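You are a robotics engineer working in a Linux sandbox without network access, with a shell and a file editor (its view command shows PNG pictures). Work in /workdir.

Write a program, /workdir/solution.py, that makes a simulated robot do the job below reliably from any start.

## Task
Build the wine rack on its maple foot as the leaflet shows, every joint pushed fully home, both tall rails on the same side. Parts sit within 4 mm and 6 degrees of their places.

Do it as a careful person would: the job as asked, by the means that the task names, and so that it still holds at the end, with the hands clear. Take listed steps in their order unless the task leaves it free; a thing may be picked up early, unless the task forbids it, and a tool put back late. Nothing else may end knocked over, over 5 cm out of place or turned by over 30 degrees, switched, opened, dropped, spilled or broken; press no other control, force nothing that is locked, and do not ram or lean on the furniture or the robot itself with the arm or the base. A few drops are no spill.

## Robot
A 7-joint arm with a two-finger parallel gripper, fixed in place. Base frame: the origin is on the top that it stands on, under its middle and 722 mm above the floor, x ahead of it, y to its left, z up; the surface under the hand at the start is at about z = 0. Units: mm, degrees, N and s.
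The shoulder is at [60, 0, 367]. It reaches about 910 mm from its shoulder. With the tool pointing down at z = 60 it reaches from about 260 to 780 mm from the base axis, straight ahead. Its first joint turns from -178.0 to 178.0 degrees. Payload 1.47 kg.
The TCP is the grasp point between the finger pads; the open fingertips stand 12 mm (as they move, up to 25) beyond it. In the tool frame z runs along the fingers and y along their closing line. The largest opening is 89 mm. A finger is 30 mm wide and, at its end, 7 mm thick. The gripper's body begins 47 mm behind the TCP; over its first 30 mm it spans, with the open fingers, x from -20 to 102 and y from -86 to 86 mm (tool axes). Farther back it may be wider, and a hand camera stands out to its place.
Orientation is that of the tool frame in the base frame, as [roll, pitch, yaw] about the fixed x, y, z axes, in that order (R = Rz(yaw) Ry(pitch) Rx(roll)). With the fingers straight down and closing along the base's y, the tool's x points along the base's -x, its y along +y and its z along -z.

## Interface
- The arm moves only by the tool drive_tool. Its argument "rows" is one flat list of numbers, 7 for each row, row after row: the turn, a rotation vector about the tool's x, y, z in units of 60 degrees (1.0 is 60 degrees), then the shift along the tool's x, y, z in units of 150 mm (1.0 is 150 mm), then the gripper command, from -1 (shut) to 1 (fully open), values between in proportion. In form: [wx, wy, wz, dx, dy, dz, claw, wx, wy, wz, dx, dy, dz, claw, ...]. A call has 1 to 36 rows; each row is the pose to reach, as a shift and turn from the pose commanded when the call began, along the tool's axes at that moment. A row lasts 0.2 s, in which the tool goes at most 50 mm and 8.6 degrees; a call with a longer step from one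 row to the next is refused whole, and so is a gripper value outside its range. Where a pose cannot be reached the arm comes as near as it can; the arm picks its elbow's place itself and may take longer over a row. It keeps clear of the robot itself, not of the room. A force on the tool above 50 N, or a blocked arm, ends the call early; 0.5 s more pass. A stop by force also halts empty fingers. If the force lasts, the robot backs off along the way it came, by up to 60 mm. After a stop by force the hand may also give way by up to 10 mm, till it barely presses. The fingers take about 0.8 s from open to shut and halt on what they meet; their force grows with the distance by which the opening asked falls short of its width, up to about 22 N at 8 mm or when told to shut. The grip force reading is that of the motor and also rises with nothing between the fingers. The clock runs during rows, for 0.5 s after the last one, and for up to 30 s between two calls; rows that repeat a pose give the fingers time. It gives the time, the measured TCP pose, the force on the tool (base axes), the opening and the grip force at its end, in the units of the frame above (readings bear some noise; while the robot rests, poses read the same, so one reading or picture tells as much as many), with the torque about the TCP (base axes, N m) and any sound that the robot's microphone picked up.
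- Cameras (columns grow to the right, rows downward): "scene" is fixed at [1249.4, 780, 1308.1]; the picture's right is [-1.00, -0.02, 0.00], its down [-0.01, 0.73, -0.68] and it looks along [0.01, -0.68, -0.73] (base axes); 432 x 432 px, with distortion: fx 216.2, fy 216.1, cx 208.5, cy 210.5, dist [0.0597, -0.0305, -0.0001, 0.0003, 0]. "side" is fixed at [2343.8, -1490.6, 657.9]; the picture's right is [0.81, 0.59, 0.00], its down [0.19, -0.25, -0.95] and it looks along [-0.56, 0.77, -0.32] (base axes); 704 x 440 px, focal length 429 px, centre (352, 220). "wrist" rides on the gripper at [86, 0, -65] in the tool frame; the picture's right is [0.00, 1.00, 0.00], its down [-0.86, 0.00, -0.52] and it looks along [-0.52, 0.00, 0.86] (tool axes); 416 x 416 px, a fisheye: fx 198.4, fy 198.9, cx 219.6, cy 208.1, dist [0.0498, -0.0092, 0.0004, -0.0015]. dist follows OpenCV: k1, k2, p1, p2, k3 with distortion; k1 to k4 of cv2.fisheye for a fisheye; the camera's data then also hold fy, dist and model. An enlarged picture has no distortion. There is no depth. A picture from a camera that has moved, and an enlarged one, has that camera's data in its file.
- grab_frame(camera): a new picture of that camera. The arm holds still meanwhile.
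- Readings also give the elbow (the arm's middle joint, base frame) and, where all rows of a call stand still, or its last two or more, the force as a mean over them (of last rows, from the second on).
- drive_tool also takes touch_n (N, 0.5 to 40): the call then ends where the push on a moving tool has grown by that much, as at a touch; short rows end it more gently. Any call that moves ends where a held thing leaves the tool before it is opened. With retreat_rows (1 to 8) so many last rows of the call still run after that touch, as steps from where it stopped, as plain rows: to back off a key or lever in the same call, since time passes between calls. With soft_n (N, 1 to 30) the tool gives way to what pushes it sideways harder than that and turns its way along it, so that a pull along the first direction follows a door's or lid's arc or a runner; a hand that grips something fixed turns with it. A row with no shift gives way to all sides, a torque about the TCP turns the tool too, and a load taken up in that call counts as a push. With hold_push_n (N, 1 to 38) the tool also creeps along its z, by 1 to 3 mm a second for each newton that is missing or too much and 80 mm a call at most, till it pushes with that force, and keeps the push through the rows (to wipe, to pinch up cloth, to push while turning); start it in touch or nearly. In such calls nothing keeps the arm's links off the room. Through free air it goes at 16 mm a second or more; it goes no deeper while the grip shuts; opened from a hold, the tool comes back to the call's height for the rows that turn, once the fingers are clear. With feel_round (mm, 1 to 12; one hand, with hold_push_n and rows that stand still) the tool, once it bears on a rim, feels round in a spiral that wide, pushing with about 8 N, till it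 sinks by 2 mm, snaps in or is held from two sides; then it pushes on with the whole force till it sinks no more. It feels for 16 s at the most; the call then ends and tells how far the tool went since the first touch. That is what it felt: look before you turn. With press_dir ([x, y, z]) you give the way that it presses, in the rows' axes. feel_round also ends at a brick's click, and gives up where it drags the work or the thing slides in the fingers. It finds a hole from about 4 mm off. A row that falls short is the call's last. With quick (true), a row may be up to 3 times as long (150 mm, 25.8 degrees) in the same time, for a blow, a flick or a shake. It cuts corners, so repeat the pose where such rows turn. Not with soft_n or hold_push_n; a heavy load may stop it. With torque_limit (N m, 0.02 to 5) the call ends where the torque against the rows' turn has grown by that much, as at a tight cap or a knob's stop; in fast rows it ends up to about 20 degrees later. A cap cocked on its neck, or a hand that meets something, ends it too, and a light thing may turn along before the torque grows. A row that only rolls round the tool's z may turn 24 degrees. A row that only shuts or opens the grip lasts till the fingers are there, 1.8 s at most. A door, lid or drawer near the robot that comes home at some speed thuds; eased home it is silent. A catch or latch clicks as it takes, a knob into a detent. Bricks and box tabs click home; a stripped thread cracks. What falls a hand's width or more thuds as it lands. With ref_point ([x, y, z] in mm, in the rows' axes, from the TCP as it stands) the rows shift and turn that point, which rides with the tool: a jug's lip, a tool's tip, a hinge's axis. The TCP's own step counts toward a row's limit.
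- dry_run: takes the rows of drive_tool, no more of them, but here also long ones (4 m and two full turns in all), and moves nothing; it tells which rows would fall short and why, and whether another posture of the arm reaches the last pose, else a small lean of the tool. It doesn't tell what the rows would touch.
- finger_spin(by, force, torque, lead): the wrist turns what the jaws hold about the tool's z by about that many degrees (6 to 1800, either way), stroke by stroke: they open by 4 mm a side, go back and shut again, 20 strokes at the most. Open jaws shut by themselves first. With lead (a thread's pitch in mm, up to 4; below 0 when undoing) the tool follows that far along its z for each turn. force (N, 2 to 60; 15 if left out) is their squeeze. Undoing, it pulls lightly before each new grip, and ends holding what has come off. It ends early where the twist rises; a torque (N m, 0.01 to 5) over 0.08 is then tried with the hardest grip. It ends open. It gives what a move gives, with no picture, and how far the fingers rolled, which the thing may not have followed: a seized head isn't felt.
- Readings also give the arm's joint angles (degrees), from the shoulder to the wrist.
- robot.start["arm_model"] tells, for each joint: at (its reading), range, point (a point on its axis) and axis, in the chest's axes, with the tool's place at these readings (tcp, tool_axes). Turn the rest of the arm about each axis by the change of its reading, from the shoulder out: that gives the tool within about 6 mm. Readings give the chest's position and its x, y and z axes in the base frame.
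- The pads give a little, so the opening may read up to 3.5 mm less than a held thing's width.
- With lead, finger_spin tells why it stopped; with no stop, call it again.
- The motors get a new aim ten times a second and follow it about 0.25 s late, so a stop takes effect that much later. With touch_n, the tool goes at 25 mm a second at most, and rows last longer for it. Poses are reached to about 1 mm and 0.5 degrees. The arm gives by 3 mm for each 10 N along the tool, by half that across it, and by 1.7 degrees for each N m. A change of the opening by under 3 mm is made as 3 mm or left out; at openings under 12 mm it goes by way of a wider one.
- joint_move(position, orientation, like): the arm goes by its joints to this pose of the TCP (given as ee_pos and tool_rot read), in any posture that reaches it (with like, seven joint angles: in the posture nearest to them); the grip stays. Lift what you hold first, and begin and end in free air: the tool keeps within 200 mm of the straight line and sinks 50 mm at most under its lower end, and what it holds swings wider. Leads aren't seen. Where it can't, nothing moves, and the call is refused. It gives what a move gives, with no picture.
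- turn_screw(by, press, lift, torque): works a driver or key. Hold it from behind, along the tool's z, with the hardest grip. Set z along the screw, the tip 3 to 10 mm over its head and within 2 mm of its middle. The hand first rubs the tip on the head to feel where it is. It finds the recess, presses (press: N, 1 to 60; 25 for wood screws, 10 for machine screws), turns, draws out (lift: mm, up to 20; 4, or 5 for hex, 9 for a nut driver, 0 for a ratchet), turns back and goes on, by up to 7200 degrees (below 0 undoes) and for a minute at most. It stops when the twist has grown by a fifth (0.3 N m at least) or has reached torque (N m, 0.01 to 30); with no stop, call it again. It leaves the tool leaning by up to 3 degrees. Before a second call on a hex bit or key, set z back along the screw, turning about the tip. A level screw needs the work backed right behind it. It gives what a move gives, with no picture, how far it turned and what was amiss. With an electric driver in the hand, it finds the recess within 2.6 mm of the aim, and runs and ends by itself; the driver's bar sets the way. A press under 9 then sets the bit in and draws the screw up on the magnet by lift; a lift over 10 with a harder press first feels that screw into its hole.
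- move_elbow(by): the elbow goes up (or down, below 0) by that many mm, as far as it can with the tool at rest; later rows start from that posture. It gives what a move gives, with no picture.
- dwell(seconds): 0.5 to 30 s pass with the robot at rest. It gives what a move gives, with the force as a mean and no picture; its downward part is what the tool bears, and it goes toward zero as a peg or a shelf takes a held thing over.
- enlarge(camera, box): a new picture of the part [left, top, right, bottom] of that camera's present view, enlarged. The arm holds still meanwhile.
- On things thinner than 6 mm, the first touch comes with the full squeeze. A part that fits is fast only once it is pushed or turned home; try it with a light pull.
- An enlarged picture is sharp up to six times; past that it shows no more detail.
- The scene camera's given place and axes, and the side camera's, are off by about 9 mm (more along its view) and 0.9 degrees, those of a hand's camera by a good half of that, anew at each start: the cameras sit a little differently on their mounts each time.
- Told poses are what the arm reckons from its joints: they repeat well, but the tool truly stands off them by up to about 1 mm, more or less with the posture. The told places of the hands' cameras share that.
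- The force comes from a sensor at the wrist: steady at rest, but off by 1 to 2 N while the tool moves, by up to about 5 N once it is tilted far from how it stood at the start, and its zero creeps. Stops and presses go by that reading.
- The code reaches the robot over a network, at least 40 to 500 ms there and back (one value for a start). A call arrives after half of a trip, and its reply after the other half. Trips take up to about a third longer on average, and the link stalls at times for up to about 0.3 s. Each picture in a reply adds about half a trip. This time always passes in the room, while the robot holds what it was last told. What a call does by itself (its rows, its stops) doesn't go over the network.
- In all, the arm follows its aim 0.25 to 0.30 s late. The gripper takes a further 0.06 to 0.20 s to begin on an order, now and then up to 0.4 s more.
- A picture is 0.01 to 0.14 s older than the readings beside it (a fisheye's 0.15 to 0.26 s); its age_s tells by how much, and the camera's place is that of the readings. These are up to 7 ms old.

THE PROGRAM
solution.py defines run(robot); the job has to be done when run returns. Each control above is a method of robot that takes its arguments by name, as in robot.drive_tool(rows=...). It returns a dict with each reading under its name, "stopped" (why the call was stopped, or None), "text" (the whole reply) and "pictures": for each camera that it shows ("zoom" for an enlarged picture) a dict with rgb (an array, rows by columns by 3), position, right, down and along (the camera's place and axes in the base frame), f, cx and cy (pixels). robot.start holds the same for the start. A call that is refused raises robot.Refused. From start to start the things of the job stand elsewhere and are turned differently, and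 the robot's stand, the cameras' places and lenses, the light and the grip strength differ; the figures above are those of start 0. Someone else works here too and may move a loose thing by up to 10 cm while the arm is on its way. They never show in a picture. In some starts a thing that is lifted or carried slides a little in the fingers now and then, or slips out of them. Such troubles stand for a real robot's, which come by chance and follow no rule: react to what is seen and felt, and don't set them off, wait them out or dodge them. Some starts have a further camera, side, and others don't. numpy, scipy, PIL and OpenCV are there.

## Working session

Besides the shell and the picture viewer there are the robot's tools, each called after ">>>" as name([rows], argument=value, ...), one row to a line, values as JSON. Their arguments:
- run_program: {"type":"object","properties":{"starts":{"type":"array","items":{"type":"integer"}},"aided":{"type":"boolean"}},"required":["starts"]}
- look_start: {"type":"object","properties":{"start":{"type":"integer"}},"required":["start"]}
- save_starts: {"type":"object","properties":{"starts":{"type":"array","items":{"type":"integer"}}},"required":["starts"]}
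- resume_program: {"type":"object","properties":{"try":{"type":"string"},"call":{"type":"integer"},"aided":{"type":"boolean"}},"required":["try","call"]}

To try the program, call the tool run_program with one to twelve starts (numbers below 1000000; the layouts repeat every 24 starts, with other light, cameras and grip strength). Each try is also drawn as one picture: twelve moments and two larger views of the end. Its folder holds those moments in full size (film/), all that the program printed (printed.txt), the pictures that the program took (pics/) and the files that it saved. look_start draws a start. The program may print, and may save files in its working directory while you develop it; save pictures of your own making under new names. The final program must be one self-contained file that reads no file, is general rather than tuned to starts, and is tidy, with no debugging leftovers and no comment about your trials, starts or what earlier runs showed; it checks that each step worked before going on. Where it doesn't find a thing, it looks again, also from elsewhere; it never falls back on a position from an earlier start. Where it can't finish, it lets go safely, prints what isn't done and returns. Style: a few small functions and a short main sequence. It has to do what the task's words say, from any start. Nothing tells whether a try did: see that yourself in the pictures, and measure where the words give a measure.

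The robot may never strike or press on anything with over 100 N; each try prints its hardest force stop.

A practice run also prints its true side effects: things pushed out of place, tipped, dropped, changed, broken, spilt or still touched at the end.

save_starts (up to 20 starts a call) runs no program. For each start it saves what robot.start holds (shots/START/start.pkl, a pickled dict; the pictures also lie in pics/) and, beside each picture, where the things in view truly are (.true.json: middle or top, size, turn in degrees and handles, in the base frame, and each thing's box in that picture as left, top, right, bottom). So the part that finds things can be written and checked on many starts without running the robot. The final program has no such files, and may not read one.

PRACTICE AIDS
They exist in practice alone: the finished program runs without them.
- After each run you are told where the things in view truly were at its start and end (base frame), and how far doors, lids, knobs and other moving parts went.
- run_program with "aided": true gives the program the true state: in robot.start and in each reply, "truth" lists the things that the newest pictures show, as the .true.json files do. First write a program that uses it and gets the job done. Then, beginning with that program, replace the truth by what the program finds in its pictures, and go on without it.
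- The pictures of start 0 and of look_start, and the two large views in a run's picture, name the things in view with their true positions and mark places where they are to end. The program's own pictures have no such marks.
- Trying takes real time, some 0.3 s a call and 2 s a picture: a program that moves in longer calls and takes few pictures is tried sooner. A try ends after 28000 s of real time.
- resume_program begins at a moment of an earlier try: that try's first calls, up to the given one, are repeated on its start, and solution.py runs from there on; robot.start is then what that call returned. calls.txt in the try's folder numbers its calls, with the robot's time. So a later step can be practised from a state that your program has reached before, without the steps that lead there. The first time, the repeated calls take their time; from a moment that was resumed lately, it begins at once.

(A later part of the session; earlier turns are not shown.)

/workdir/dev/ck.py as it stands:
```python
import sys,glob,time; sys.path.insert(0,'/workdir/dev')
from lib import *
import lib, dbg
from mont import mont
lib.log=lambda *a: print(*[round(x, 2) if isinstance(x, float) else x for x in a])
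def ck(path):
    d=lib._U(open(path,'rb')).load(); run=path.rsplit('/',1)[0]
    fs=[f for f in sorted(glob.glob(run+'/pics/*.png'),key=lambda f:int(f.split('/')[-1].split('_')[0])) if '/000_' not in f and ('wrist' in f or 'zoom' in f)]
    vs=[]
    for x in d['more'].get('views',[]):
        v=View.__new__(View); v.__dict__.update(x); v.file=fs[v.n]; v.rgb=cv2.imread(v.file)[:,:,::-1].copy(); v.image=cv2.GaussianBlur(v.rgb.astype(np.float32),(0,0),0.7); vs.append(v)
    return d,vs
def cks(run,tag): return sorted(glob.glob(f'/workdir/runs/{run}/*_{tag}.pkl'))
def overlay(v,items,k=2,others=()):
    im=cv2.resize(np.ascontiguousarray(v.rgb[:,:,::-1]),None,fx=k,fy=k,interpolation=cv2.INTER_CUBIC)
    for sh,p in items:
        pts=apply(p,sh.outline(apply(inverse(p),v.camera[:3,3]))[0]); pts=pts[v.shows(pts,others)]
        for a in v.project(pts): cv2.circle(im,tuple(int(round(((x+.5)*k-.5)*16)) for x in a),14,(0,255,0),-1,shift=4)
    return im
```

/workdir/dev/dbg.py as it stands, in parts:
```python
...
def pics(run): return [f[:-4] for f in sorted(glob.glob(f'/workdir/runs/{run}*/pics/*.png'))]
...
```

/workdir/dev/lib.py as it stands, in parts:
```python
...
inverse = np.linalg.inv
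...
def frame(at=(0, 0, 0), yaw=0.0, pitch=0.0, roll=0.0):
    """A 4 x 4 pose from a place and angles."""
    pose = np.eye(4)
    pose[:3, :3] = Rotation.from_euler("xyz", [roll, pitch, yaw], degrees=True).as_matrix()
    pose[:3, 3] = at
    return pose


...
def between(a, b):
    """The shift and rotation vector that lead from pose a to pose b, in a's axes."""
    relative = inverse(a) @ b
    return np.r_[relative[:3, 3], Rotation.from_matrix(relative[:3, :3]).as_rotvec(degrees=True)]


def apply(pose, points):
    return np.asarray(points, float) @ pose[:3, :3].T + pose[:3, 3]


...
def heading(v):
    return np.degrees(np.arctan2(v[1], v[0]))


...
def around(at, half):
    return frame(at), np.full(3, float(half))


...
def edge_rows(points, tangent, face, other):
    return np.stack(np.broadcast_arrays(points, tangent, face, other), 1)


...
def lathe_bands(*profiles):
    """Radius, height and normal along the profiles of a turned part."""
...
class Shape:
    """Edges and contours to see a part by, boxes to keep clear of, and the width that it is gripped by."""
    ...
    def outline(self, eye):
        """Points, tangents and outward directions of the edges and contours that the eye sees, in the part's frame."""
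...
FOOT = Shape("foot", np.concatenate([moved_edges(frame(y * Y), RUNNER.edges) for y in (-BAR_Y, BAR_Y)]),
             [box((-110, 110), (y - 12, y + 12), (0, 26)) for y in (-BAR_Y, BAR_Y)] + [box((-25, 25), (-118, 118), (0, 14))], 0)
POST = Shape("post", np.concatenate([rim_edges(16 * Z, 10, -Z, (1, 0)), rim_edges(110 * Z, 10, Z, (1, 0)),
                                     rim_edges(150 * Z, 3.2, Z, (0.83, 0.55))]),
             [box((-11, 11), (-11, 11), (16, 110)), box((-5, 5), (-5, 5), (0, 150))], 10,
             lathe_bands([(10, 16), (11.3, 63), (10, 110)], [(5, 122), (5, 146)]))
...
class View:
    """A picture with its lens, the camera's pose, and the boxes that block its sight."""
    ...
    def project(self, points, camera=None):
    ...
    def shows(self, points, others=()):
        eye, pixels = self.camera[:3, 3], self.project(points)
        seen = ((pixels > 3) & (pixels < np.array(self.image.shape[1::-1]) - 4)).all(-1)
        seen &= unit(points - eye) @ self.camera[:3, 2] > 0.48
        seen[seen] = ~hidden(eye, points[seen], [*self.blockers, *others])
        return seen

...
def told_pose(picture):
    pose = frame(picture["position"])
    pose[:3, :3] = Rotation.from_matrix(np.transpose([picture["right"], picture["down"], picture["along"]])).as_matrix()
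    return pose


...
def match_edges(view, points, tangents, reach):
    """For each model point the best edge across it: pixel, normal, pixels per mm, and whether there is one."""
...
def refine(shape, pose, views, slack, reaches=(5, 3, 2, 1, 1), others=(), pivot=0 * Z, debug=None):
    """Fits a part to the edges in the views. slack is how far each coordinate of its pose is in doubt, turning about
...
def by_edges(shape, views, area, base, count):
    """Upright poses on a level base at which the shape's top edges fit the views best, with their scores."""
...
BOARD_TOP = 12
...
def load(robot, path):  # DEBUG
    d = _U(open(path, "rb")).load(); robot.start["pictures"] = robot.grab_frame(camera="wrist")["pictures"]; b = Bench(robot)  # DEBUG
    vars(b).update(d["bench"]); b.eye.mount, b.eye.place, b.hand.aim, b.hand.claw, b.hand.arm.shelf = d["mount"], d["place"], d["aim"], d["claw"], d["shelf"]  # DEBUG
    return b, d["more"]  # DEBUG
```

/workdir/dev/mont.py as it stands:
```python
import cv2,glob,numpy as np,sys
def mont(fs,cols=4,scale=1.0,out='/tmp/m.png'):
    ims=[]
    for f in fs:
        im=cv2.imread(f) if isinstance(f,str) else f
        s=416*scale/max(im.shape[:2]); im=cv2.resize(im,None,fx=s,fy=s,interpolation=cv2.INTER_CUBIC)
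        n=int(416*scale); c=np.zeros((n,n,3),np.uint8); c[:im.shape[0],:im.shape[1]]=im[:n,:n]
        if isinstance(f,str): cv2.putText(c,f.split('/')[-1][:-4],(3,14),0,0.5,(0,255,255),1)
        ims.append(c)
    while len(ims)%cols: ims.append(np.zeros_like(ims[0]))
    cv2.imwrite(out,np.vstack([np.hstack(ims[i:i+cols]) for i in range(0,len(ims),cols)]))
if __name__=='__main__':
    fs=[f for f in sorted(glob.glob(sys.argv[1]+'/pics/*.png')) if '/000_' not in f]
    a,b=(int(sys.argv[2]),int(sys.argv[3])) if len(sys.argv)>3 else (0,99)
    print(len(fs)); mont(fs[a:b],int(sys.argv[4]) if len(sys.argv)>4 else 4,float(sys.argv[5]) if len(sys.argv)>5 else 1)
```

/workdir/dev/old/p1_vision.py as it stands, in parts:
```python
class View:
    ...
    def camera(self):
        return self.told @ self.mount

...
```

>>> run_program(starts=[1,2,3,4,5,6])

```text
start 1: the program ran to its end; ended at 255 s after 168 calls; force stops 0; side effects: wr post2 is still touched; picture: runs/031_start1/film.png
truly, at the start (base frame, mm): tall notched rail middle [679.0, -148.0, 45.0], turned -135.0 degrees; low scalloped rail middle [755.0, -185.0, 35.0], turned -135.0 degrees; notched maple runner middle [587.0, 159.0, 25.0], turned -143.0 degrees; tall notched rail middle [758.0, -228.0, 45.0], turned -135.0 degrees; low scalloped rail middle [798.0, -267.0, 35.0], turned -135.0 degrees; notched maple runner middle [365.0, 99.0, 25.0], turned 125.0 degrees; turned walnut post middle [355.0, 324.0, 89.0], turned 135.0 degrees; red finial middle [440.0, 287.0, 27.0], turned 121.0 degrees; turned walnut post middle [305.0, 274.0, 89.0], turned 135.0 degrees; red finial middle [247.0, 153.0, 27.0], turned 56.0 degrees; turned walnut post middle [256.0, 225.0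, 89.0], turned 135.0 degrees; red finial middle [300.0, 180.0, 27.0], turned 135.0 degrees; turned walnut post middle [206.0, 175.0, 89.0], turned 135.0 degrees; red finial middle [274.0, 105.0, 27.0], turned 53.0 degrees; maple rack foot middle [520.0, -32.0, 25.0], turned 135.0 degrees; wine rack parts board middle [541.0, -11.0, 15.0], turned 135.0 degrees
truly, at the end (base frame, mm): tall notched rail middle [561.0, 11.0, 45.0], turned 135.0 degrees; low scalloped rail middle [477.0, -74.0, 35.0], turned -45.0 degrees; notched maple runner middle [587.0, 159.0, 25.0], turned -143.0 degrees; tall notched rail middle [758.0, -228.0, 45.0], turned -135.0 degrees; low scalloped rail middle [798.0, -267.0, 35.0], turned -135.0 degrees; notched maple runner middle [365.0, 99.0, 25.0], turned 125.0 degrees; turned walnut post middle [676.0, -57.0, 97.0], turned 90.0 degrees; red finial middle [440.0, 287.0, 27.0], turned 121.0 degrees; turned walnut post middle [492.0, 126.0, 97.0], turned 105.0 degrees; red finial middle [247.0, 153.0, 27.0], turned 56.0 degrees; turned walnut post middle [544.0, -191.0, 118.0], turned 75.0 degrees; red finial middle [300.0, 180.0, 27.0], turned 135.0 degrees; turned walnut post middle [206.0, 175.0, 89.0], turned 135.0 degrees; red finial middle [274.0, 105.0, 27.0], turned 53.0 degrees; maple rack foot middle [519.0, -32.0, 25.0], turned 135.0 degrees; wine rack parts board middle [541.0, -11.0, 15.0], turned 135.0 degrees
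Not done: a post does not go in 254.8 None

start 2: the program ran to its end; ended at 262 s after 171 calls; force stops 0; side effects: wr post2 is still touched; picture: runs/031_start2/film.png
truly, at the start (base frame, mm): tall notched rail middle [375.0, -585.0, 45.0], turned 180.0 degrees; low scalloped rail middle [375.0, -641.0, 35.0], turned 180.0 degrees; notched maple runner middle [375.0, -200.0, 25.0], turned 90.0 degrees; tall notched rail middle [375.0, -697.0, 45.0], turned 180.0 degrees; low scalloped rail middle [375.0, -753.0, 35.0], turned 180.0 degrees; notched maple runner middle [375.0, -143.0, 25.0], turned 90.0 degrees; turned walnut post middle [480.0, -22.0, 89.0], turned 90.0 degrees; red finial middle [522.0, -10.0, 27.0], turned -174.0 degrees; turned walnut post middle [410.0, -22.0, 89.0], turned 90.0 degrees; red finial middle [239.0, -179.0, 27.0], turned 2.0 degrees; turned walnut post middle [340.0, -22.0, 89.0], turned 90.0 degrees; red finial middle [386.0, -71.0, 27.0], turned 140.0 degrees; turned walnut post middle [270.0, -22.0, 89.0], turned 90.0 degrees; red finial middle [281.0, 22.0, 15.0], turned -147.0 degrees; maple rack foot middle [345.0, -390.0, 25.0], turned 90.0 degrees; wine rack parts board middle [375.0, -390.0, 15.0], turned 90.0 degrees
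truly, at the end (base frame, mm): tall notched rail middle [405.0, -389.0, 45.0], turned 90.0 degrees; low scalloped rail middle [284.0, -389.0, 35.0], turned 90.0 degrees; notched maple runner middle [375.0, -200.0, 25.0], turned 90.0 degrees; tall notched rail middle [375.0, -697.0, 45.0], turned 180.0 degrees; low scalloped rail middle [375.0, -753.0, 35.0], turned 180.0 degrees; notched maple runner middle [375.0, -143.0, 25.0], turned 90.0 degrees; turned walnut post middle [438.0, -518.0, 97.0], turned 30.0 degrees; turned walnut post middle [436.0, -258.0, 97.0], turned 60.0 degrees; red finial middle [239.0, -179.0, 27.0], turned 2.0 degrees; turned walnut post middle [251.0, -521.0, 118.0], turned 30.0 degrees; red finial middle [386.0, -71.0, 27.0], turned 140.0 degrees; turned walnut post middle [270.0, -22.0, 89.0], turned 90.0 degrees; red finial middle [281.0, 22.0, 15.0], turned -147.0 degrees; maple rack foot middle [344.0, -389.0, 25.0], turned 90.0 degrees; wine rack parts board middle [375.0, -390.0, 15.0], turned 90.0 degrees; wine rack leaflet middle [3.0, -417.0, 133.0], turned 101.0 degrees
Not done: a post does not go in 261.6 None

start 3: the program ran to its end; ended at 428 s after 286 calls; force stops 0; side effects: wr body1 is still touched; picture: runs/031_start3/film.png
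truly, at the start (base frame, mm): tall notched rail middle [679.0, -148.0, 45.0], turned -135.0 degrees; low scalloped rail middle [718.0, -188.0, 35.0], turned -135.0 degrees; notched maple runner middle [588.0, 147.0, 25.0], turned -145.0 degrees; tall notched rail middle [758.0, -228.0, 45.0], turned -135.0 degrees; low scalloped rail middle [798.0, -267.0, 35.0], turned -135.0 degrees; notched maple runner middle [366.0, 164.0, 25.0], turned 135.0 degrees; turned walnut post middle [355.0, 324.0, 89.0], turned 135.0 degrees; red finial middle [474.0, 184.0, 27.0], turned 138.0 degrees; turned walnut post middle [305.0, 274.0, 89.0], turned 135.0 degrees; red finial middle [376.0, 369.0, 27.0], turned 160.0 degrees; turned walnut post middle [256.0, 225.0, 89.0], turned 135.0 degrees; red finial middle [269.0, 53.0, 27.0], turned 178.0 degrees; turned walnut post middle [206.0, 175.0, 89.0], turned 135.0 degrees; red finial middle [259.0, 155.0, 27.0], turned -8.0 degrees; maple rack foot middle [520.0, -32.0, 25.0], turned 135.0 degrees; wine rack parts board middle [541.0, -11.0, 15.0], turned 135.0 degrees
truly, at the end (base frame, mm): tall notched rail middle [561.0, 12.0, 45.0], turned 135.0 degrees; low scalloped rail middle [476.0, -74.0, 35.0], turned 135.0 degrees; notched maple runner middle [611.0, -123.0, 146.0], turned -45.0 degrees; tall notched rail middle [560.0, 12.0, 166.0], turned 135.0 degrees; low scalloped rail middle [479.0, -74.0, 241.0], turned -51.0 degrees; notched maple runner middle [426.0, 61.0, 146.0], turned 135.0 degrees; turned walnut post middle [676.0, -57.0, 97.0], turned 99.0 degrees; turned walnut post middle [492.0, 127.0, 97.0], turned 105.0 degrees; red finial middle [376.0, 369.0, 27.0], turned 160.0 degrees; turned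 walnut post middle [545.0, -189.0, 97.0], turned 82.0 degrees; red finial middle [269.0, 53.0, 27.0], turned 178.0 degrees; turned walnut post middle [361.0, -5.0, 97.0], turned 90.0 degrees; red finial middle [259.0, 155.0, 27.0], turned -8.0 degrees; maple rack foot middle [518.0, -31.0, 25.0], turned 135.0 degrees; wine rack parts board middle [541.0, -11.0, 15.0], turned 135.0 degrees; wine rack leaflet middle [284.0, -229.0, 133.0], turned 136.0 degrees
Not done: a low rail does not sit in the fingers as it should 426.6 None

start 4: the program ran to its end; ended at 297 s after 192 calls; force stops 0; side effects: none; picture: runs/031_start4/film.png
truly, at the start (base frame, mm): tall notched rail middle [375.0, -585.0, 45.0], turned 180.0 degrees; low scalloped rail middle [375.0, -641.0, 35.0], turned 180.0 degrees; notched maple runner middle [375.0, -200.0, 25.0], turned 90.0 degrees; tall notched rail middle [375.0, -697.0, 45.0], turned 180.0 degrees; low scalloped rail middle [375.0, -753.0, 35.0], turned 180.0 degrees; notched maple runner middle [375.0, -143.0, 25.0], turned 90.0 degrees; turned walnut post middle [480.0, -22.0, 89.0], turned 90.0 degrees; red finial middle [496.0, -352.0, 27.0], turned -47.0 degrees; turned walnut post middle [410.0, -22.0, 89.0], turned 90.0 degrees; red finial middle [547.0, -11.0, 15.0], turned 22.0 degrees; turned walnut post middle [340.0, -22.0, 89.0], turned 90.0 degrees; red finial middle [518.0, -171.0, 27.0], turned -25.0 degrees; turned walnut post middle [270.0, -22.0, 89.0], turned 90.0 degrees; red finial middle [220.0, -142.0, 27.0], turned 41.0 degrees
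truly, at the end (base frame, mm): tall notched rail middle [405.0, -389.0, 45.0], turned 90.0 degrees; low scalloped rail middle [285.0, -389.0, 35.0], turned 90.0 degrees; notched maple runner middle [375.0, -200.0, 25.0], turned 90.0 degrees; tall notched rail middle [375.0, -697.0, 45.0], turned 180.0 degrees; low scalloped rail middle [375.0, -753.0, 35.0], turned 180.0 degrees; notched maple runner middle [375.0, -143.0, 25.0], turned 90.0 degrees; turned walnut post middle [438.0, -518.0, 97.0], turned 30.0 degrees; red finial middle [496.0, -352.0, 27.0], turned -47.0 degrees; turned walnut post middle [437.0, -258.0, 97.0], turned 60.0 degrees; red finial middle [547.0, -11.0, 15.0], turned 22.0 degrees; turned walnut post middle [252.0, -519.0, 97.0], turned 0.0 degrees; red finial middle [518.0, -171.0, 27.0], turned -25.0 degrees; turned walnut post middle [251.0, -259.0, 97.0], turned 30.0 degrees; red finial middle [220.0, -142.0, 27.0], turned 41.0 degrees; maple rack foot middle [345.0, -389.0, 25.0], turned 90.0 degrees; wine rack parts board middle [375.0, -390.0, 15.0], turned 90.0 degrees
Not done: there is no clear way 296.9 None

start 5: the program ran to its end; ended at 54 s after 46 calls; force stops 0; side effects: none; picture: runs/031_start5/film.png
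truly, at the start (base frame, mm): tall notched rail middle [608.0, -78.0, 45.0], turned -135.0 degrees; low scalloped rail middle [648.0, -117.0, 35.0], turned -135.0 degrees; notched maple runner middle [336.0, 195.0, 25.0], turned 135.0 degrees; tall notched rail middle [687.0, -157.0, 45.0], turned -135.0 degrees; low scalloped rail middle [727.0, -197.0, 35.0], turned -135.0 degrees; notched maple runner middle [296.0, 235.0, 25.0], turned 135.0 degrees; turned walnut post middle [284.0, 395.0, 89.0], turned 135.0 degrees; red finial middle [505.0, 226.0, 27.0], turned 180.0 degrees; turned walnut post middle [235.0, 345.0, 89.0], turned 135.0 degrees; red finial middle [313.0, 430.0, 27.0], turned -68.0 degrees; turned walnut post middle [185.0, 296.0, 89.0], turned 135.0 degrees; red finial middle [457.0, 255.0, 27.0], turned -15.0 degrees; turned walnut post middle [136.0, 246.0, 89.0], turned 135.0 degrees; red finial middle [419.0, 337.0, 27.0], turned 86.0 degrees; wine rack parts board middle [470.0, 60.0, 15.0], turned 135.0 degrees; maple rack foot middle [449.0, 39.0, 25.0], turned 135.0 degrees
truly, at the end (base frame, mm): tall notched rail middle [608.0, -78.0, 45.0], turned -135.0 degrees; low scalloped rail middle [648.0, -117.0, 35.0], turned -135.0 degrees; notched maple runner middle [336.0, 195.0, 25.0], turned 135.0 degrees; tall notched rail middle [687.0, -157.0, 45.0], turned -135.0 degrees; low scalloped rail middle [727.0, -197.0, 35.0], turned -135.0 degrees; notched maple runner middle [296.0, 235.0, 25.0], turned 135.0 degrees; turned walnut post middle [284.0, 395.0, 89.0], turned 135.0 degrees; red finial middle [505.0, 226.0, 27.0], turned 180.0 degrees; turned walnut post middle [235.0, 345.0, 89.0], turned 135.0 degrees; turned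 walnut post middle [185.0, 296.0, 89.0], turned 135.0 degrees; red finial middle [457.0, 255.0, 27.0], turned -15.0 degrees; turned walnut post middle [136.0, 246.0, 89.0], turned 135.0 degrees; red finial middle [419.0, 337.0, 27.0], turned 86.0 degrees; wine rack parts board middle [470.0, 60.0, 15.0], turned 135.0 degrees; maple rack foot middle [449.0, 39.0, 25.0], turned 135.0 degrees
Not done: no tall rail can be taken 53.7 None

start 6: the program ran to its end; ended at 366 s after 294 calls; force stops 0; side effects: wr body1 is still touched; picture: runs/031_start6/film.png
truly, at the start (base frame, mm): tall notched rail middle [679.0, -148.0, 45.0], turned -135.0 degrees; low scalloped rail middle [718.0, -188.0, 35.0], turned -135.0 degrees; notched maple runner middle [406.0, 124.0, 25.0], turned 135.0 degrees; tall notched rail middle [758.0, -228.0, 45.0], turned -135.0 degrees; low scalloped rail middle [798.0, -267.0, 35.0], turned -135.0 degrees; notched maple runner middle [366.0, 164.0, 25.0], turned 135.0 degrees; turned walnut post middle [355.0, 324.0, 89.0], turned 135.0 degrees; red finial middle [439.0, 291.0, 27.0], turned 23.0 degrees; turned walnut post middle [305.0, 274.0, 89.0], turned 135.0 degrees; red finial middle [601.0, 86.0, 27.0], turned 148.0 degrees; turned walnut post middle [256.0, 225.0, 89.0], turned 135.0 degrees; red finial middle [246.0, 130.0, 27.0], turned -134.0 degrees; turned walnut post middle [206.0, 175.0, 89.0], turned 135.0 degrees; red finial middle [521.0, 168.0, 27.0], turned -113.0 degrees; maple rack foot middle [520.0, -32.0, 25.0], turned 135.0 degrees; wine rack parts board middle [541.0, -11.0, 15.0], turned 135.0 degrees
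truly, at the end (base frame, mm): tall notched rail middle [562.0, 11.0, 45.0], turned 135.0 degrees; low scalloped rail middle [477.0, -74.0, 35.0], turned 135.0 degrees; notched maple runner middle [612.0, -123.0, 146.0], turned -45.0 degrees; tall notched rail middle [562.0, 11.0, 166.0], turned 135.0 degrees; low scalloped rail middle [480.0, -73.0, 240.0], turned -51.0 degrees; notched maple runner middle [428.0, 61.0, 146.0], turned 135.0 degrees; turned walnut post middle [677.0, -57.0, 97.0], turned 90.0 degrees; red finial middle [439.0, 291.0, 27.0], turned 23.0 degrees; turned walnut post middle [493.0, 126.0, 97.0], turned 105.0 degrees; red finial middle [601.0, 86.0, 27.0], turned 148.0 degrees; turned walnut post middle [546.0, -189.0, 97.0], turned 75.0 degrees; red finial middle [246.0, 130.0, 27.0], turned -134.0 degrees; turned walnut post middle [362.0, -5.0, 97.0], turned 90.0 degrees; red finial middle [521.0, 168.0, 27.0], turned -113.0 degrees; maple rack foot middle [520.0, -31.0, 25.0], turned 135.0 degrees; wine rack parts board middle [541.0, -11.0, 15.0], turned 135.0 degrees
Not done: a low rail does not sit in the fingers as it should 366.1 None
```

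```bash
cd /workdir; f(){ grep -v '^seen\|^unfold\|^sight\|^held\|^pushed\|^gripped\|^at grip\|^above\|^corr' runs/$1/log.txt | sed 's/  */ /g; s/\[ /[/g; s/stopped in row/row/' | cut -c1-130; }; f 031_start1 | tail -10; echo; f 031_start2 | tail -10; echo; f 031_start3 | tail -30;  echo; f 031_start4 | tail -2; grep seen runs/031_start5/log.txt | head -7 | cut -c1-130
```

```text
===== post [255.01 224.72 89. ] [2.19 0. -143.72 0. -30. -0. ] 26 26 210.6
inspect post [-0.83 -1.64 -0.09 0. 0. 0. ] 0.9
lifted 10.1 [-1.1 0.2 -0.5] None
in hand [-0.06 -0.05 0.54 -0.12 -0.02 0. ] 0.94 [2.93 0.01 1. -0.1 -1.13 0. ] 0.97
support foot [0.95 -0.74 -0.52 0.05 0.01 0.12] 0.98
down (0, 0) 16.3 [-7.9 0.07 -14.26 -0.05 0.02 -0.03] [-0.8 0.5 -0.1] [-0.06, -0.09, 0.03] row 1: 
down (2.5, 0) 16.6 [-8.55 -0.14 -14.23 -0.1 -0.08 -0.11] [-1. 0.4 0. ] [0.0, -0.1, 0.02] row 1: 
down (-2.5, 0) 16.6 [-7.63 -0.12 -14.76 -0.1 0.02 -0.11] [-0.9 0.6 0.9] [-0.06, -0.14, 0.03] row 1: 
down (0, 2.5) 16.8 [-8.81 0.08 -14.31 0.15 0.02 0.32] [-0.6 0.4 0.6] [-0.02, -0.06, 0.02] row 1: 
down (0, -2.5) 16.7 [-8.02 -0.18 -14.65 -0.1 0.02 -0.11] [-0.7 0.6 0.6] [-0.04, -0.1, 0.03] row 1: 

===== post [340.53 -20.69 89. ] [2.19 0. -143.72 0. -30. -0. ] 26 26 219.4
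inspect post [-2.97 -0.57 -0.54 0. 0. 0. ] 0.89
lifted 9.9 [-0.3 -0.4 -0.5] None
in hand [-0.28 0.39 0.83 -0.03 -0.02 -0. ] 0.91 [3.62 0.39 1.41 -0.05 -1.57 -0. ] 0.96
support foot [0.93 -0.93 -0.26 0.01 -0.03 0.17] 0.94
down (0, 0) 15.7 [-7.76 0.14 -13.65 -0.02 0.02 0.01] [-0.2 -0.7 0. ] [0.1, -0.02, -0.03] row 1: 
down (2.5, 0) 15.4 [-8.31 -0.39 -12.98 0.03 0.02 0.1 ] [0. -0.8 -0.5] [0.09, 0.02, -0.02] row 1: 
down (-2.5, 0) 15.9 [-7.25 0.26 -14.17 -0.02 0.12 0.01] [0. -0.3 0.6] [0.06, 0.01, -0.02] row 1: 
down (0, 2.5) 15.8 [-8.22 0.06 -13.49 0.08 -0.08 0.01] [-0.2 -0.8 0.6] [0.13, -0.01, -0.04] row 1: 
down (0, -2.5) 15.5 [-7.71 -0.44 -13.44 0.08 -0.08 0.01] [0.1 -0.6 0.7] [0.06, 0.0, -0.01] row 1: 

support foot [-0.23 0.32 -0.04 -0. 0. -0. ] 0.98
down (0, 0) 1.84 [-0.82 0.4 -1.79 -0.02 0. -0.16] [1.2 0.6 3. ] [-0.06, -0.14, 0.07] row 1: 
verify [0.03 0.04 2.1 -0.01 0.12 0. ] 0.92
===== runner [587.9 147.65 25. ] [0. 0. -28.5 0. 0. 0. ] 40 40 282.2
inspect runner [-0.04 0.14 0.21 0. 0. 0.14] 0.98
lifted 24.0 [0.6 0.1 0. ] None
in hand [-0.16 0.11 -0.66 0. -0. -0.09] 0.99 [-0.17 0.11 -0.7 0. -0. -0.09] 0.99
support foot [-0.38 -0.61 0.08 0.01 0. 0.04] 0.95
down (0, 0) 1.21 [0.06 0.21 -1.21 0. 0. 0.21] [0.5 0.5 0.8] [-0.05, 0.12, 0.01] row 2: 
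verify [-0.62 0.92 0.35 -0.08 0.35 -0.15] 0.98
===== runner [365.89 164.26 25. ] [2.19 0. -32.72 0. -30. -0. ] 40 40 320.0
inspect runner [-0.12 0.22 0.45 0. 0. 0.07] 0.99
lifted 24.0 [0.9 0.5 0.7] None
in hand [0. 0.23 -0.98 -0.01 0.04 0.02] 0.94 [-0.11 0.23 -1.15 -0.02 0.11 -0.01] 0.93
support foot [-0.3 0.34 0.05 -0.02 -0.01 -0.12] 0.98
down (0, 0) 1.13 [-0.07 0.05 -1.26 -0.17 0.06 -0.11] [0.2 0.3 2.4] [0.05, -0.01, 0.01] row 2: 
verify [0.16 -0.13 1.49 0.04 -0.03 0.12] 0.98
===== tall rail [757.75 -226.44 45. ] [0.56 0. -57.55 0. 15. -0. ] 28 28 355.4
inspect tall rail [-0.27 -0.56 1.03 0. 0. -0.17] 0.92
lifted 12.0 [0.6 0.8 -0.6] None
in hand [0.49 0.36 -0.12 -0.02 -0.01 -0.05] 0.96 [0.84 0.33 -0.37 -0.02 -0.66 -0.01] 0.94
support runner [-0.61 0.36 0.99 0.01 0.01 -0.13] 0.98
support runner [-0.53 0.55 0.32 0. 0.01 -0.08] 0.94
entered [0.12 -0.52 -0.53 0.26 0.21 0.05] [1.1 0.8 -0.4] [-0.05, 0.12, -0.01] None
down (0, 0) 1.44 [0.76 -0.66 -1.28 0.16 0.21 0.05] [0.6 0.6 1.4] [0.06, 0.23, 0.01] row 1: 
verify [0.57 -0.36 1.28 0.13 0.23 0.05] 0.95
===== low rail [797.5 -265.37 35. ] [-3.59 -2.87 -38.37 -9.69 34.91 3.05] 28 28 398.4
inspect low rail [0.61 -0.49 -0.29 0. 0. -0.29] 0.97
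lifted 12.0 [0.8 1.1 -0.1] None
in hand [0.27 0.04 0.33 -0. -0.01 -0.15] 0.32 [-1.46 -0.11 1.35 0. -1.81 -0.17] 0.4

verify [0.3 -0.27 1.34 -0.11 -0.36 -0. ] 0.93
===== runner [375.69 -200.27 25. ] [2.19 0. -32.72 0. -30. -0. ] 40 40 293.9
seen post [  1.24 368.46   2.     0.     0.   -45.75] [185.87 295.09  14.  ] 0.76
seen post [141.64 366.38   2.     0.     0.   -45.75] [285.32 394.21  14.  ] 0.7
seen post [-70.01 368.19   2.     0.     0.   -45.75] [136.34 243.86  14.  ] 0.7
seen post [ 71.58 366.82   2.     0.     0.   -45.75] [236.12 344.33  14.  ] 0.66
seen finial [ 202.91  369.64   12.07 -123.63    7.75  123.51] [325.74 440.37  24.07] 0.62
```

```bash
cd /workdir; grep -v seen runs/031_start5/log.txt | cut -c1-140 | grep -v unfold; cd dev; cat > a.py <<'EOF'
from ck import *
import matplotlib; matplotlib.use('Agg'); import matplotlib.pyplot as plt
def rims(r0=10,r1=10,z1=111,n=5):
    def rim(c,r,f,w):
        a=np.radians(np.arange(0,360,n)); out=np.c_[np.cos(a),np.sin(a),0*a]; return edge_rows(c+r*out,np.cross(Z,out),f,out*w[0]+Z*w[1])
    return np.concatenate([rim(16*Z,r0,-Z,(1,0)),rim(z1*Z,r1,Z,(1,0)),rim(150*Z,3.2,Z,(0.83,0.55))])
lib.SWELL=0.02
R=Shape('p',rims(),POST.boxes,10); C=Shape('p',rims(n=400),POST.boxes,10,lathe_bands([(10,16),(11.3,63),(10,111)],[(5,112),(5,147)]))
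Z_=[];M=[]
for run in ('031_start1','031_start2','031_start3','031_start4','031_start6'):
  out=[]
  for f in cks(run,'verify'):
    d,vs=ck(f); p=d['more']['part']
    if p.shape is not POST: continue
    pose,s=refine(R,p.pose,vs,[2,2,2,0,0,0]); v=vs[0]
    T=frame(yaw=heading(v.tool[:3,0])-heading(p.pose[:3,0])); out+=[between(p.pose@T,pose@T)[:3],round(s,2)]
    o=C.outline(apply(inverse(pose),v.camera[:3,3])); o=o[:,v.shows(apply(pose,o[0]))]
    px,n,sc,fo=match_edges(v,apply(pose,o[0]),o[1],1.2) if 0 else match_edges(v,apply(pose,o[0]),o[1]@pose[:3,:3].T,1.2)
    sg=np.sign(((v.project(apply(pose,o[0]+o[2]))-v.project(apply(pose,o[0])))*n).sum(1))
    m=((px-v.project(apply(pose,o[0])))*n).sum(1)/sc*sg
    Z_+=list(o[0][fo,2]); M+=list((m+np.hypot(*o[0][:,:2].T))[fo])
  print(run,*out)
Z_,M=np.array(Z_),np.array(M)
print([(z,round(float(np.median(M[abs(Z_-z)<3])),2)) for z in range(19,148,6)])
EOF
python3 a.py
```

```text
foot 0 [448.11  40.17  17.58] 0.56 0.98
sighting [-2.01 -3.55  4.28 -1.54  0.16  0.04] 0.77
sighting [ 0.63 -4.46  4.21 -1.83  0.54  0.06] 0.77
sighting [-4.89  1.27 -0.05 -0.05 -0.01 -0.02] 0.65
sighting [-0.13 -1.19  1.57  2.28  0.9   0.29] 0.76
mount [-1.09 -0.44  3.84 -0.04  0.48 -0.56] foot [448.94  37.1   12.  ] 45.75 worst 4.44Traceback (most recent call last):
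  File "/workdir/dev/a.py", line 2, in <module>
    import matplotlib; matplotlib.use('Agg'); import matplotlib.pyplot as plt
    ^^^^^^^^^^^^^^^^^
ModuleNotFoundError: No module named 'matplotlib'
```

```bash
cd /workdir/dev; sed -i '/matplotlib/d' a.py; python3 a.py; cd ..; python3 dev/mont.py runs/031_start5 0 8 4 0.9
```

```text
031_start1 [-0.36  0.13 -0.01] 0.84 [-0.68 -0.24  0.36] 0.82
031_start2 [-0.48 -0.08  0.33] 0.82 [-0.94 -0.16 -0.17] 0.87
031_start3 [-0.69  0.27 -0.09] 0.8 [-0.85 -0.11  0.21] 0.8 [-0.55 -0.19  0.49] 0.85 [-0.12  0.05  1.01] 0.88
031_start4 [-0.31 -0.17  0.72] 0.87 [-1.13  0.07 -0.6 ] 0.9 [-0.54 -0.21  0.47] 0.88 [-1.22 -0.21  0.07] 0.9
031_start6 [-0.27 -0.1   0.15] 0.83 [-0.54  0.19 -0.37] 0.85 [-0.97  0.12  0.5 ] 0.85 [-0.85  0.15  0.76] 0.84
[(19, 9.77), (25, 10.04), (31, 10.29), (37, 10.44), (43, 10.65), (49, 10.8), (55, 11.01), (61, 11.16), (67, 11.12), (73, 10.96), (79, 10.77), (85, 10.55), (91, 10.38), (97, 10.32), (103, 10.02), (109, 9.9), (115, 5.17), (121, 4.96), (127, 4.81), (133, 4.85), (139, 4.87), (145, 4.91)]
20
```

View /tmp/m.png

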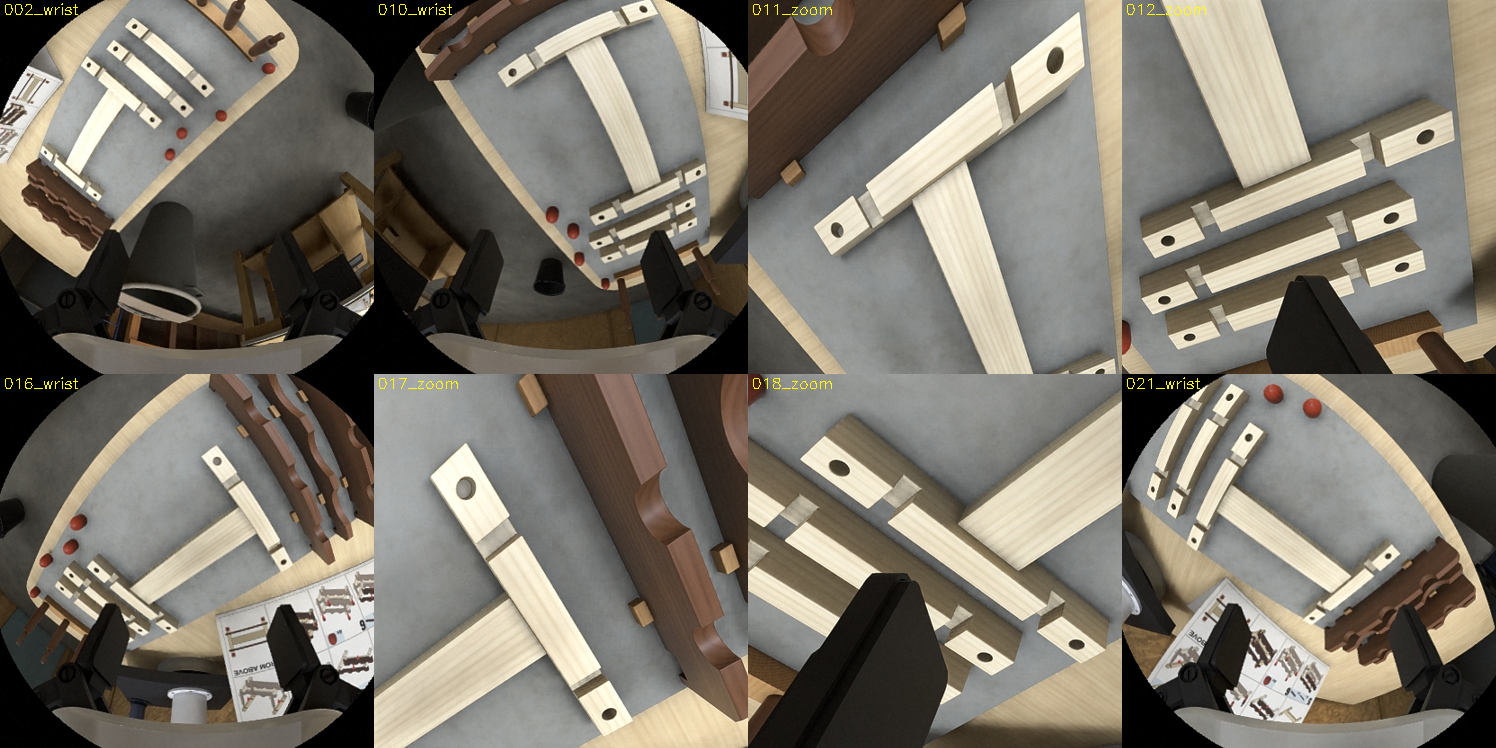

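```bash
cd /workdir/dev; cat > a.py <<'EOF'
from ck import *
import json
for run in ('031_start5','031_start3'):
  fs=sorted(glob.glob(f'/workdir/runs/{run}/pics/*.json'))
  ref=None
  for f in fs[:9]:
    d=json.load(open(f))
    if 'scene' in f or 'side' in f: continue
    if 'wrist' in f: ref=told_pose(d)
    print(f[-14:],between(ref,told_pose(d)),{k:v for k,v in d.items() if k in('f','fy','cx','cy','model','dist')})
st=lib._pk.load(open('/workdir/shots/5/start.pkl','rb')); print(st['ee_pos'],st['tool_rot'],st['joint angles']); print(between(frame(st['ee_pos'],*st['tool_rot'][::-1]),told_pose(st['pictures']['wrist'])))
for s in range(24):
    st=lib._pk.load(open(f'/workdir/shots/{s}/start.pkl','rb')); print(s,between(frame(st['ee_pos'],*st['tool_rot'][::-1]),told_pose(st['pictures']['wrist'])),end=' ')
EOF
python3 a.py | cut -c1-900
```

```text
000_wrist.json [-0.  0.  0.  0.  0.  0.] {'f': 198.4, 'cx': 219.6, 'cy': 208.1, 'fy': 198.9, 'dist': [0.0498, -0.0092, 0.0004, -0.0015], 'model': 'fisheye'}
002_wrist.json [ 0.  0.  0.  0.  0. -0.] {'f': 198.4, 'cx': 219.6, 'cy': 208.1, 'fy': 198.9, 'dist': [0.0498, -0.0092, 0.0004, -0.0015], 'model': 'fisheye'}
010_wrist.json [ 0. -0.  0.  0. -0.  0.] {'f': 198.4, 'cx': 219.6, 'cy': 208.1, 'fy': 198.9, 'dist': [0.0498, -0.0092, 0.0004, -0.0015], 'model': 'fisheye'}
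/011_zoom.json [-0.03  0.08  0.05  0.   -0.   -0.01] {'f': 238.6, 'cx': 192.1, 'cy': 436.4}
/012_zoom.json [ 0. -0.  0.  0. -0. -0.] {'f': 432.2, 'cx': -22.8, 'cy': 192.7}
016_wrist.json [-0.  0.  0.  0.  0.  0.] {'f': 198.4, 'cx': 219.6, 'cy': 208.1, 'fy': 198.9, 'dist': [0.0498, -0.0092, 0.0004, -0.0015], 'model': 'fisheye'}
/017_zoom.json [-0.  0.  0.  0.  0.  0.] {'f': 402.7, 'cx': 53.2, 'cy': 375.6}
000_wrist.json [ 0.  0.  0. -0. -0.  0.] {'f': 198.4, 'cx': 219.6, 'cy': 208.1, 'fy': 198.9, 'dist': [0.0498, -0.0092, 0.0004, -0.0015], 'model': 'fisheye'}
002_wrist.json [-0.  0.  0.  0. -0.  0.] {'f': 198.4, 'cx': 219.6, 'cy': 208.1, 'fy': 198.9, 'dist': [0.0498, -0.0092, 0.0004, -0.0015], 'model': 'fisheye'}
011_wrist.json [ 0.  0.  0.  0.  0. -0.] {'f': 198.4, 'cx': 219.6, 'cy': 208.1, 'fy': 198.9, 'dist': [0.0498, -0.0092, 0.0004, -0.0015], 'model': 'fisheye'}
/012_zoom.json [ 0.  0.  0.  0.  0. -0.] {'f': 165.9, 'cx': 355.5, 'cy': 355.5}
/013_zoom.json [ 0.  0.  0.  0.  0. -0.] {'f': 480.0, 'cx': -18.1, 'cy': 199.9}
017_wrist.json [-0.  0. -0.  0.  0. -0.] {'f': 198.4, 'cx': 219.6, 'cy': 208.1, 'fy': 198.9, 'dist': [0.0498, -0.0092, 0.0004, -0.0015], 'model': 'fisheye'}
/018_zoom.json [-0.  0. -0.  0.  0. -0.] {'f': 416.7, 'cx': 105.2, 'cy': 447.9}
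[448.6, 290.2, 342.3] [180.0, 0.0, 180.0] [30.0, 2.3, 6.9, 111.7, -0.3, 66.0, -143.0]
[ 85.7   -0.7  -64.1  -24.44 -24.37  87.52]
0 [ 86.7   -1.05 -63.9  -24.52 -24.38  87.62] 1 [ 87.2   -0.75 -63.9  -24.35 -24.4   87.65] 2 [ 85.6    0.35 -64.3  -24.51 -24.4   87.51] 3 [ 85.6   -1.35 -63.7  -24.47 -24.3   87.62] 4 [ 87.    -0.7  -64.   -24.46 -24.45  87.53] 5 [ 85.7   -0.7  -64.1  -24.44 -24.37  87.52] 6 [ 85.    -0.46 -63.9  -24.47 -24.38  87.53] 7 [ 85.2   -0.   -63.9  -24.42 -24.44  87.69] 8 [ 84.98   0.   -63.8  -24.38 -24.46  87.59] 9 [ 83.8   -1.1  -59.6  -24.2  -24.45  87.54] 10 [ 85.59   0.64 -64.15 -24.39 -24.4   87.49] 11 [ 87.1    0.6  -64.1  -24.26 -24.4   87.59] 12 [ 85.1    0.05 -63.9  -24.39 -24.41  87.56] 13 [ 86.9   -1.25 -64.   -24.39 -24.35  87.65] 14 [ 87.2    0.7  -63.7  -24.39 -24.31  87.66] 15 [ 86.19   0.7  -63.55 -24.31 -24.28  87.64] 16 [ 87.2    0.85 -64.1  -24.39 -24.38  87.43] 17 [ 87.5   -0.45 -64.2  -24.39 -24.31  87.55] 18 [ 86.4   -1.16 -64.   -24.44 -24.46  87.52] 19 [ 87.5   -0.7 
```

```bash
cd /workdir/dev; cat > a.py <<'EOF'
from ck import *
P=[p for p in dbg.pics('031_start5') if '/000' not in p]
def V(p):
    d=dbg.load(p); v=View(d,told_pose(d),[]); v.rgb=d['rgb']; return v
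guess=frame([448.11,40.17,12],45); ims=[]
for i in (1,4,7,10):
    view=V(P[i]); zs=[V(P[i+1]),V(P[i+2])]
    pose,sc=by_edges(FOOT,[view],around(guess[:3,3],30),BOARD_TOP,1)[0]; print(between(guess,pose),sc)
    pose,s=refine(FOOT, frame(pose[:3, 3], heading(pose[:3, 0] * np.sign(pose[:3, 0] @ guess[:3, 0]))), [view], [8, 8, 8, 1, 1, 2]); print('  ',between(guess,pose),s)
    p2,s=refine(FOOT,pose,zs,[3,3,3,1,1,1],(2,1,1)); print('  ',between(guess,p2),s)
    p3,s=refine(FOOT,pose,zs,[3,3,3,1,1,1],(5,3,2,1,1)); print('  ',between(guess,p3),s)
    if i<5: ims+=[overlay(view,[(FOOT,pose)])]+[overlay(z,[(FOOT,p2)]) for z in zs]
mont(ims,3,1.2)
EOF
python3 a.py | cut -c1-900
```

```text
[-1.77 -5.3   0.    0.    0.   -1.  ] 0.340745747089386
   [-1.95 -4.74  3.89 -1.37  0.32 -0.15] 0.7793814432989691
   [-2.39 -4.59  4.25 -1.55 -0.02 -0.  ] 0.7744360902255639
   [-2.35 -4.57  4.37 -1.55 -0.1  -0.  ] 0.7804878048780488
[-1.77 -5.3   0.    0.    0.   -1.  ] 0.33466678857803345
   [ 0.61 -6.04  4.05 -1.49  0.67  0.03] 0.7338551859099804
   [ 0.73 -6.03  4.23 -1.77  0.57 -0.02] 0.7729941291585127
   [ 0.73 -6.03  4.24 -1.77  0.56 -0.02] 0.7690802348336595
[-3.54  0.    0.    0.    0.   -1.  ] 0.3946506083011627
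   [-3.04  0.62  0.52 -0.13  0.12 -0.03] 0.7072164948453609
   [-3.65  0.79  0.12  0.04 -0.03 -0.08] 0.6515463917525773
   [-3.67  0.71  0.26  0.11 -0.1  -0.11] 0.6309278350515464
[ 1.77 -1.77  0.    0.    0.    1.  ] 0.33335795998573303
   [ 0.34 -2.47  1.48  2.13  0.83  0.15] 0.7855670103092783
   [ 0.18 -2.54  1.59  2.34  0.9   0.17] 0.7608247422680412
   [ 0.19 -2.55  1.6   2.36  0.9   0.17] 0.7628865979381443
```

View /tmp/m.png

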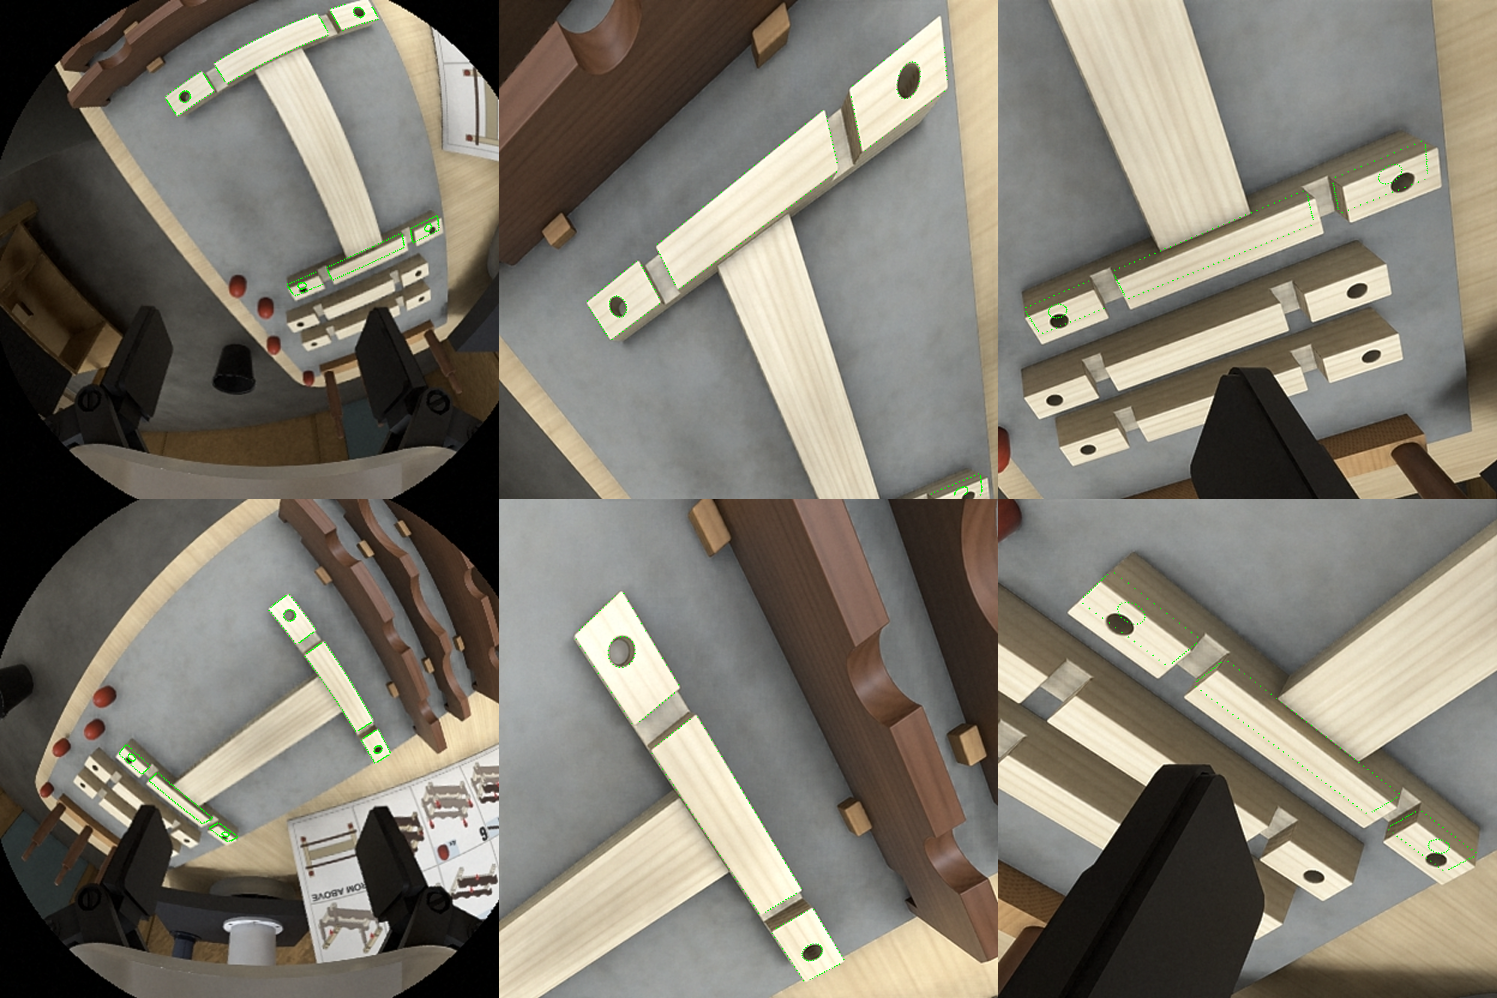

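```bash
cd /workdir/dev; cat > a.py <<'EOF'
from ck import *
P=[p for p in dbg.pics('031_start5') if '/000' not in p]
def V(p):
    d=dbg.load(p); v=View(d,told_pose(d),[]); v.rgb=d['rgb']; return v
guess=frame([448.11,40.17,12],45); ims=[]
for i in (1,4,7,10):
    view=V(P[i]); zs=[V(P[i+1]),V(P[i+2])]
    for dz in (-6,6,12):
        pose,sc=by_edges(FOOT,[view],around(guess[:3,3],30),BOARD_TOP+dz,1)[0]
        pose,s=refine(FOOT, frame(pose[:3, 3], heading(pose[:3, 0] * np.sign(pose[:3, 0] @ guess[:3, 0]))), [view], [8, 8, 8, 1, 1, 2]); print(i,dz,round(sc,2),between(guess,pose),round(s,2))
EOF
python3 a.py | cut -c1-900; grep -h mount ../runs/03[01]*/log.txt
```

```text
1 -6 0.32 [-2.85 -7.   -4.54 -0.98 -1.53  0.66] 0.66
1 6 0.56 [-2.18 -3.85  8.29  0.66  0.17 -0.07] 0.99
1 12 0.6 [-2.18 -3.85  8.3   0.66  0.17 -0.07] 0.99
4 -6 0.3 [-0.68 -7.18 -5.15 -0.09  0.08  0.03] 0.65
4 6 0.61 [ 1.05 -5.27  8.18  0.12  0.45 -0.06] 0.97
4 12 0.61 [ 1.06 -5.27  8.2   0.11  0.45 -0.05] 0.97
7 -6 0.29 [-0.49  3.37 -6.8   0.34 -0.18 -0.35] 0.64
7 6 0.64 [ 3.21 -2.03  7.86 -0.64 -0.   -0.03] 0.96
7 12 0.64 [ 3.22 -2.03  7.87 -0.63 -0.   -0.03] 0.96
10 -6 0.29 [-4.    4.99 -4.52 -1.1  -0.31 -0.65] 0.61
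10 6 0.58 [ 1.11 -5.23  9.15 -0.07  0.51 -0.04] 0.96
10 12 0.66 [ 1.12 -5.23  9.16 -0.07  0.51 -0.04] 0.96
mount [-2.04  0.07 -4.29  0.28  0.02 -0.49] foot [519.05 -31.77  12.  ] 44.81 worst 0.24
mount [-2.21  1.23 -0.62  0.11 -0.25  0.34] foot [519.34 -30.59  12.  ] 44.89 worst 0.28
mount [-2.41 -0.03 -4.42  0.26  0.12 -0.6 ] foot [519.15 -31.57  12.  ] 44.93 worst 0.22
mount [-2.   -1.43 -2.71  0.15  0.47 -0.01] foot [ 345.85 -389.1    12.  ] -0.09 worst 0.44
mount [-2.28  1.21 -0.46  0.12 -0.27  0.05] foot [519.37 -31.24  12.  ] 45.08 worst 0.3
mount [-2.61 -6.04 -6.77  0.13 -0.06 -0.3 ] foot [ 345.45 -390.27   12.  ] -0.0 worst 0.34
mount [-1.09 -0.44  3.84 -0.04  0.48 -0.56] foot [448.94  37.1   12.  ] 45.75 worst 4.44
mount [-0.02 -2.98 -6.26  0.1   0.06  0.69] foot [519.82 -30.7   12.  ] 44.86 worst 0.44
```

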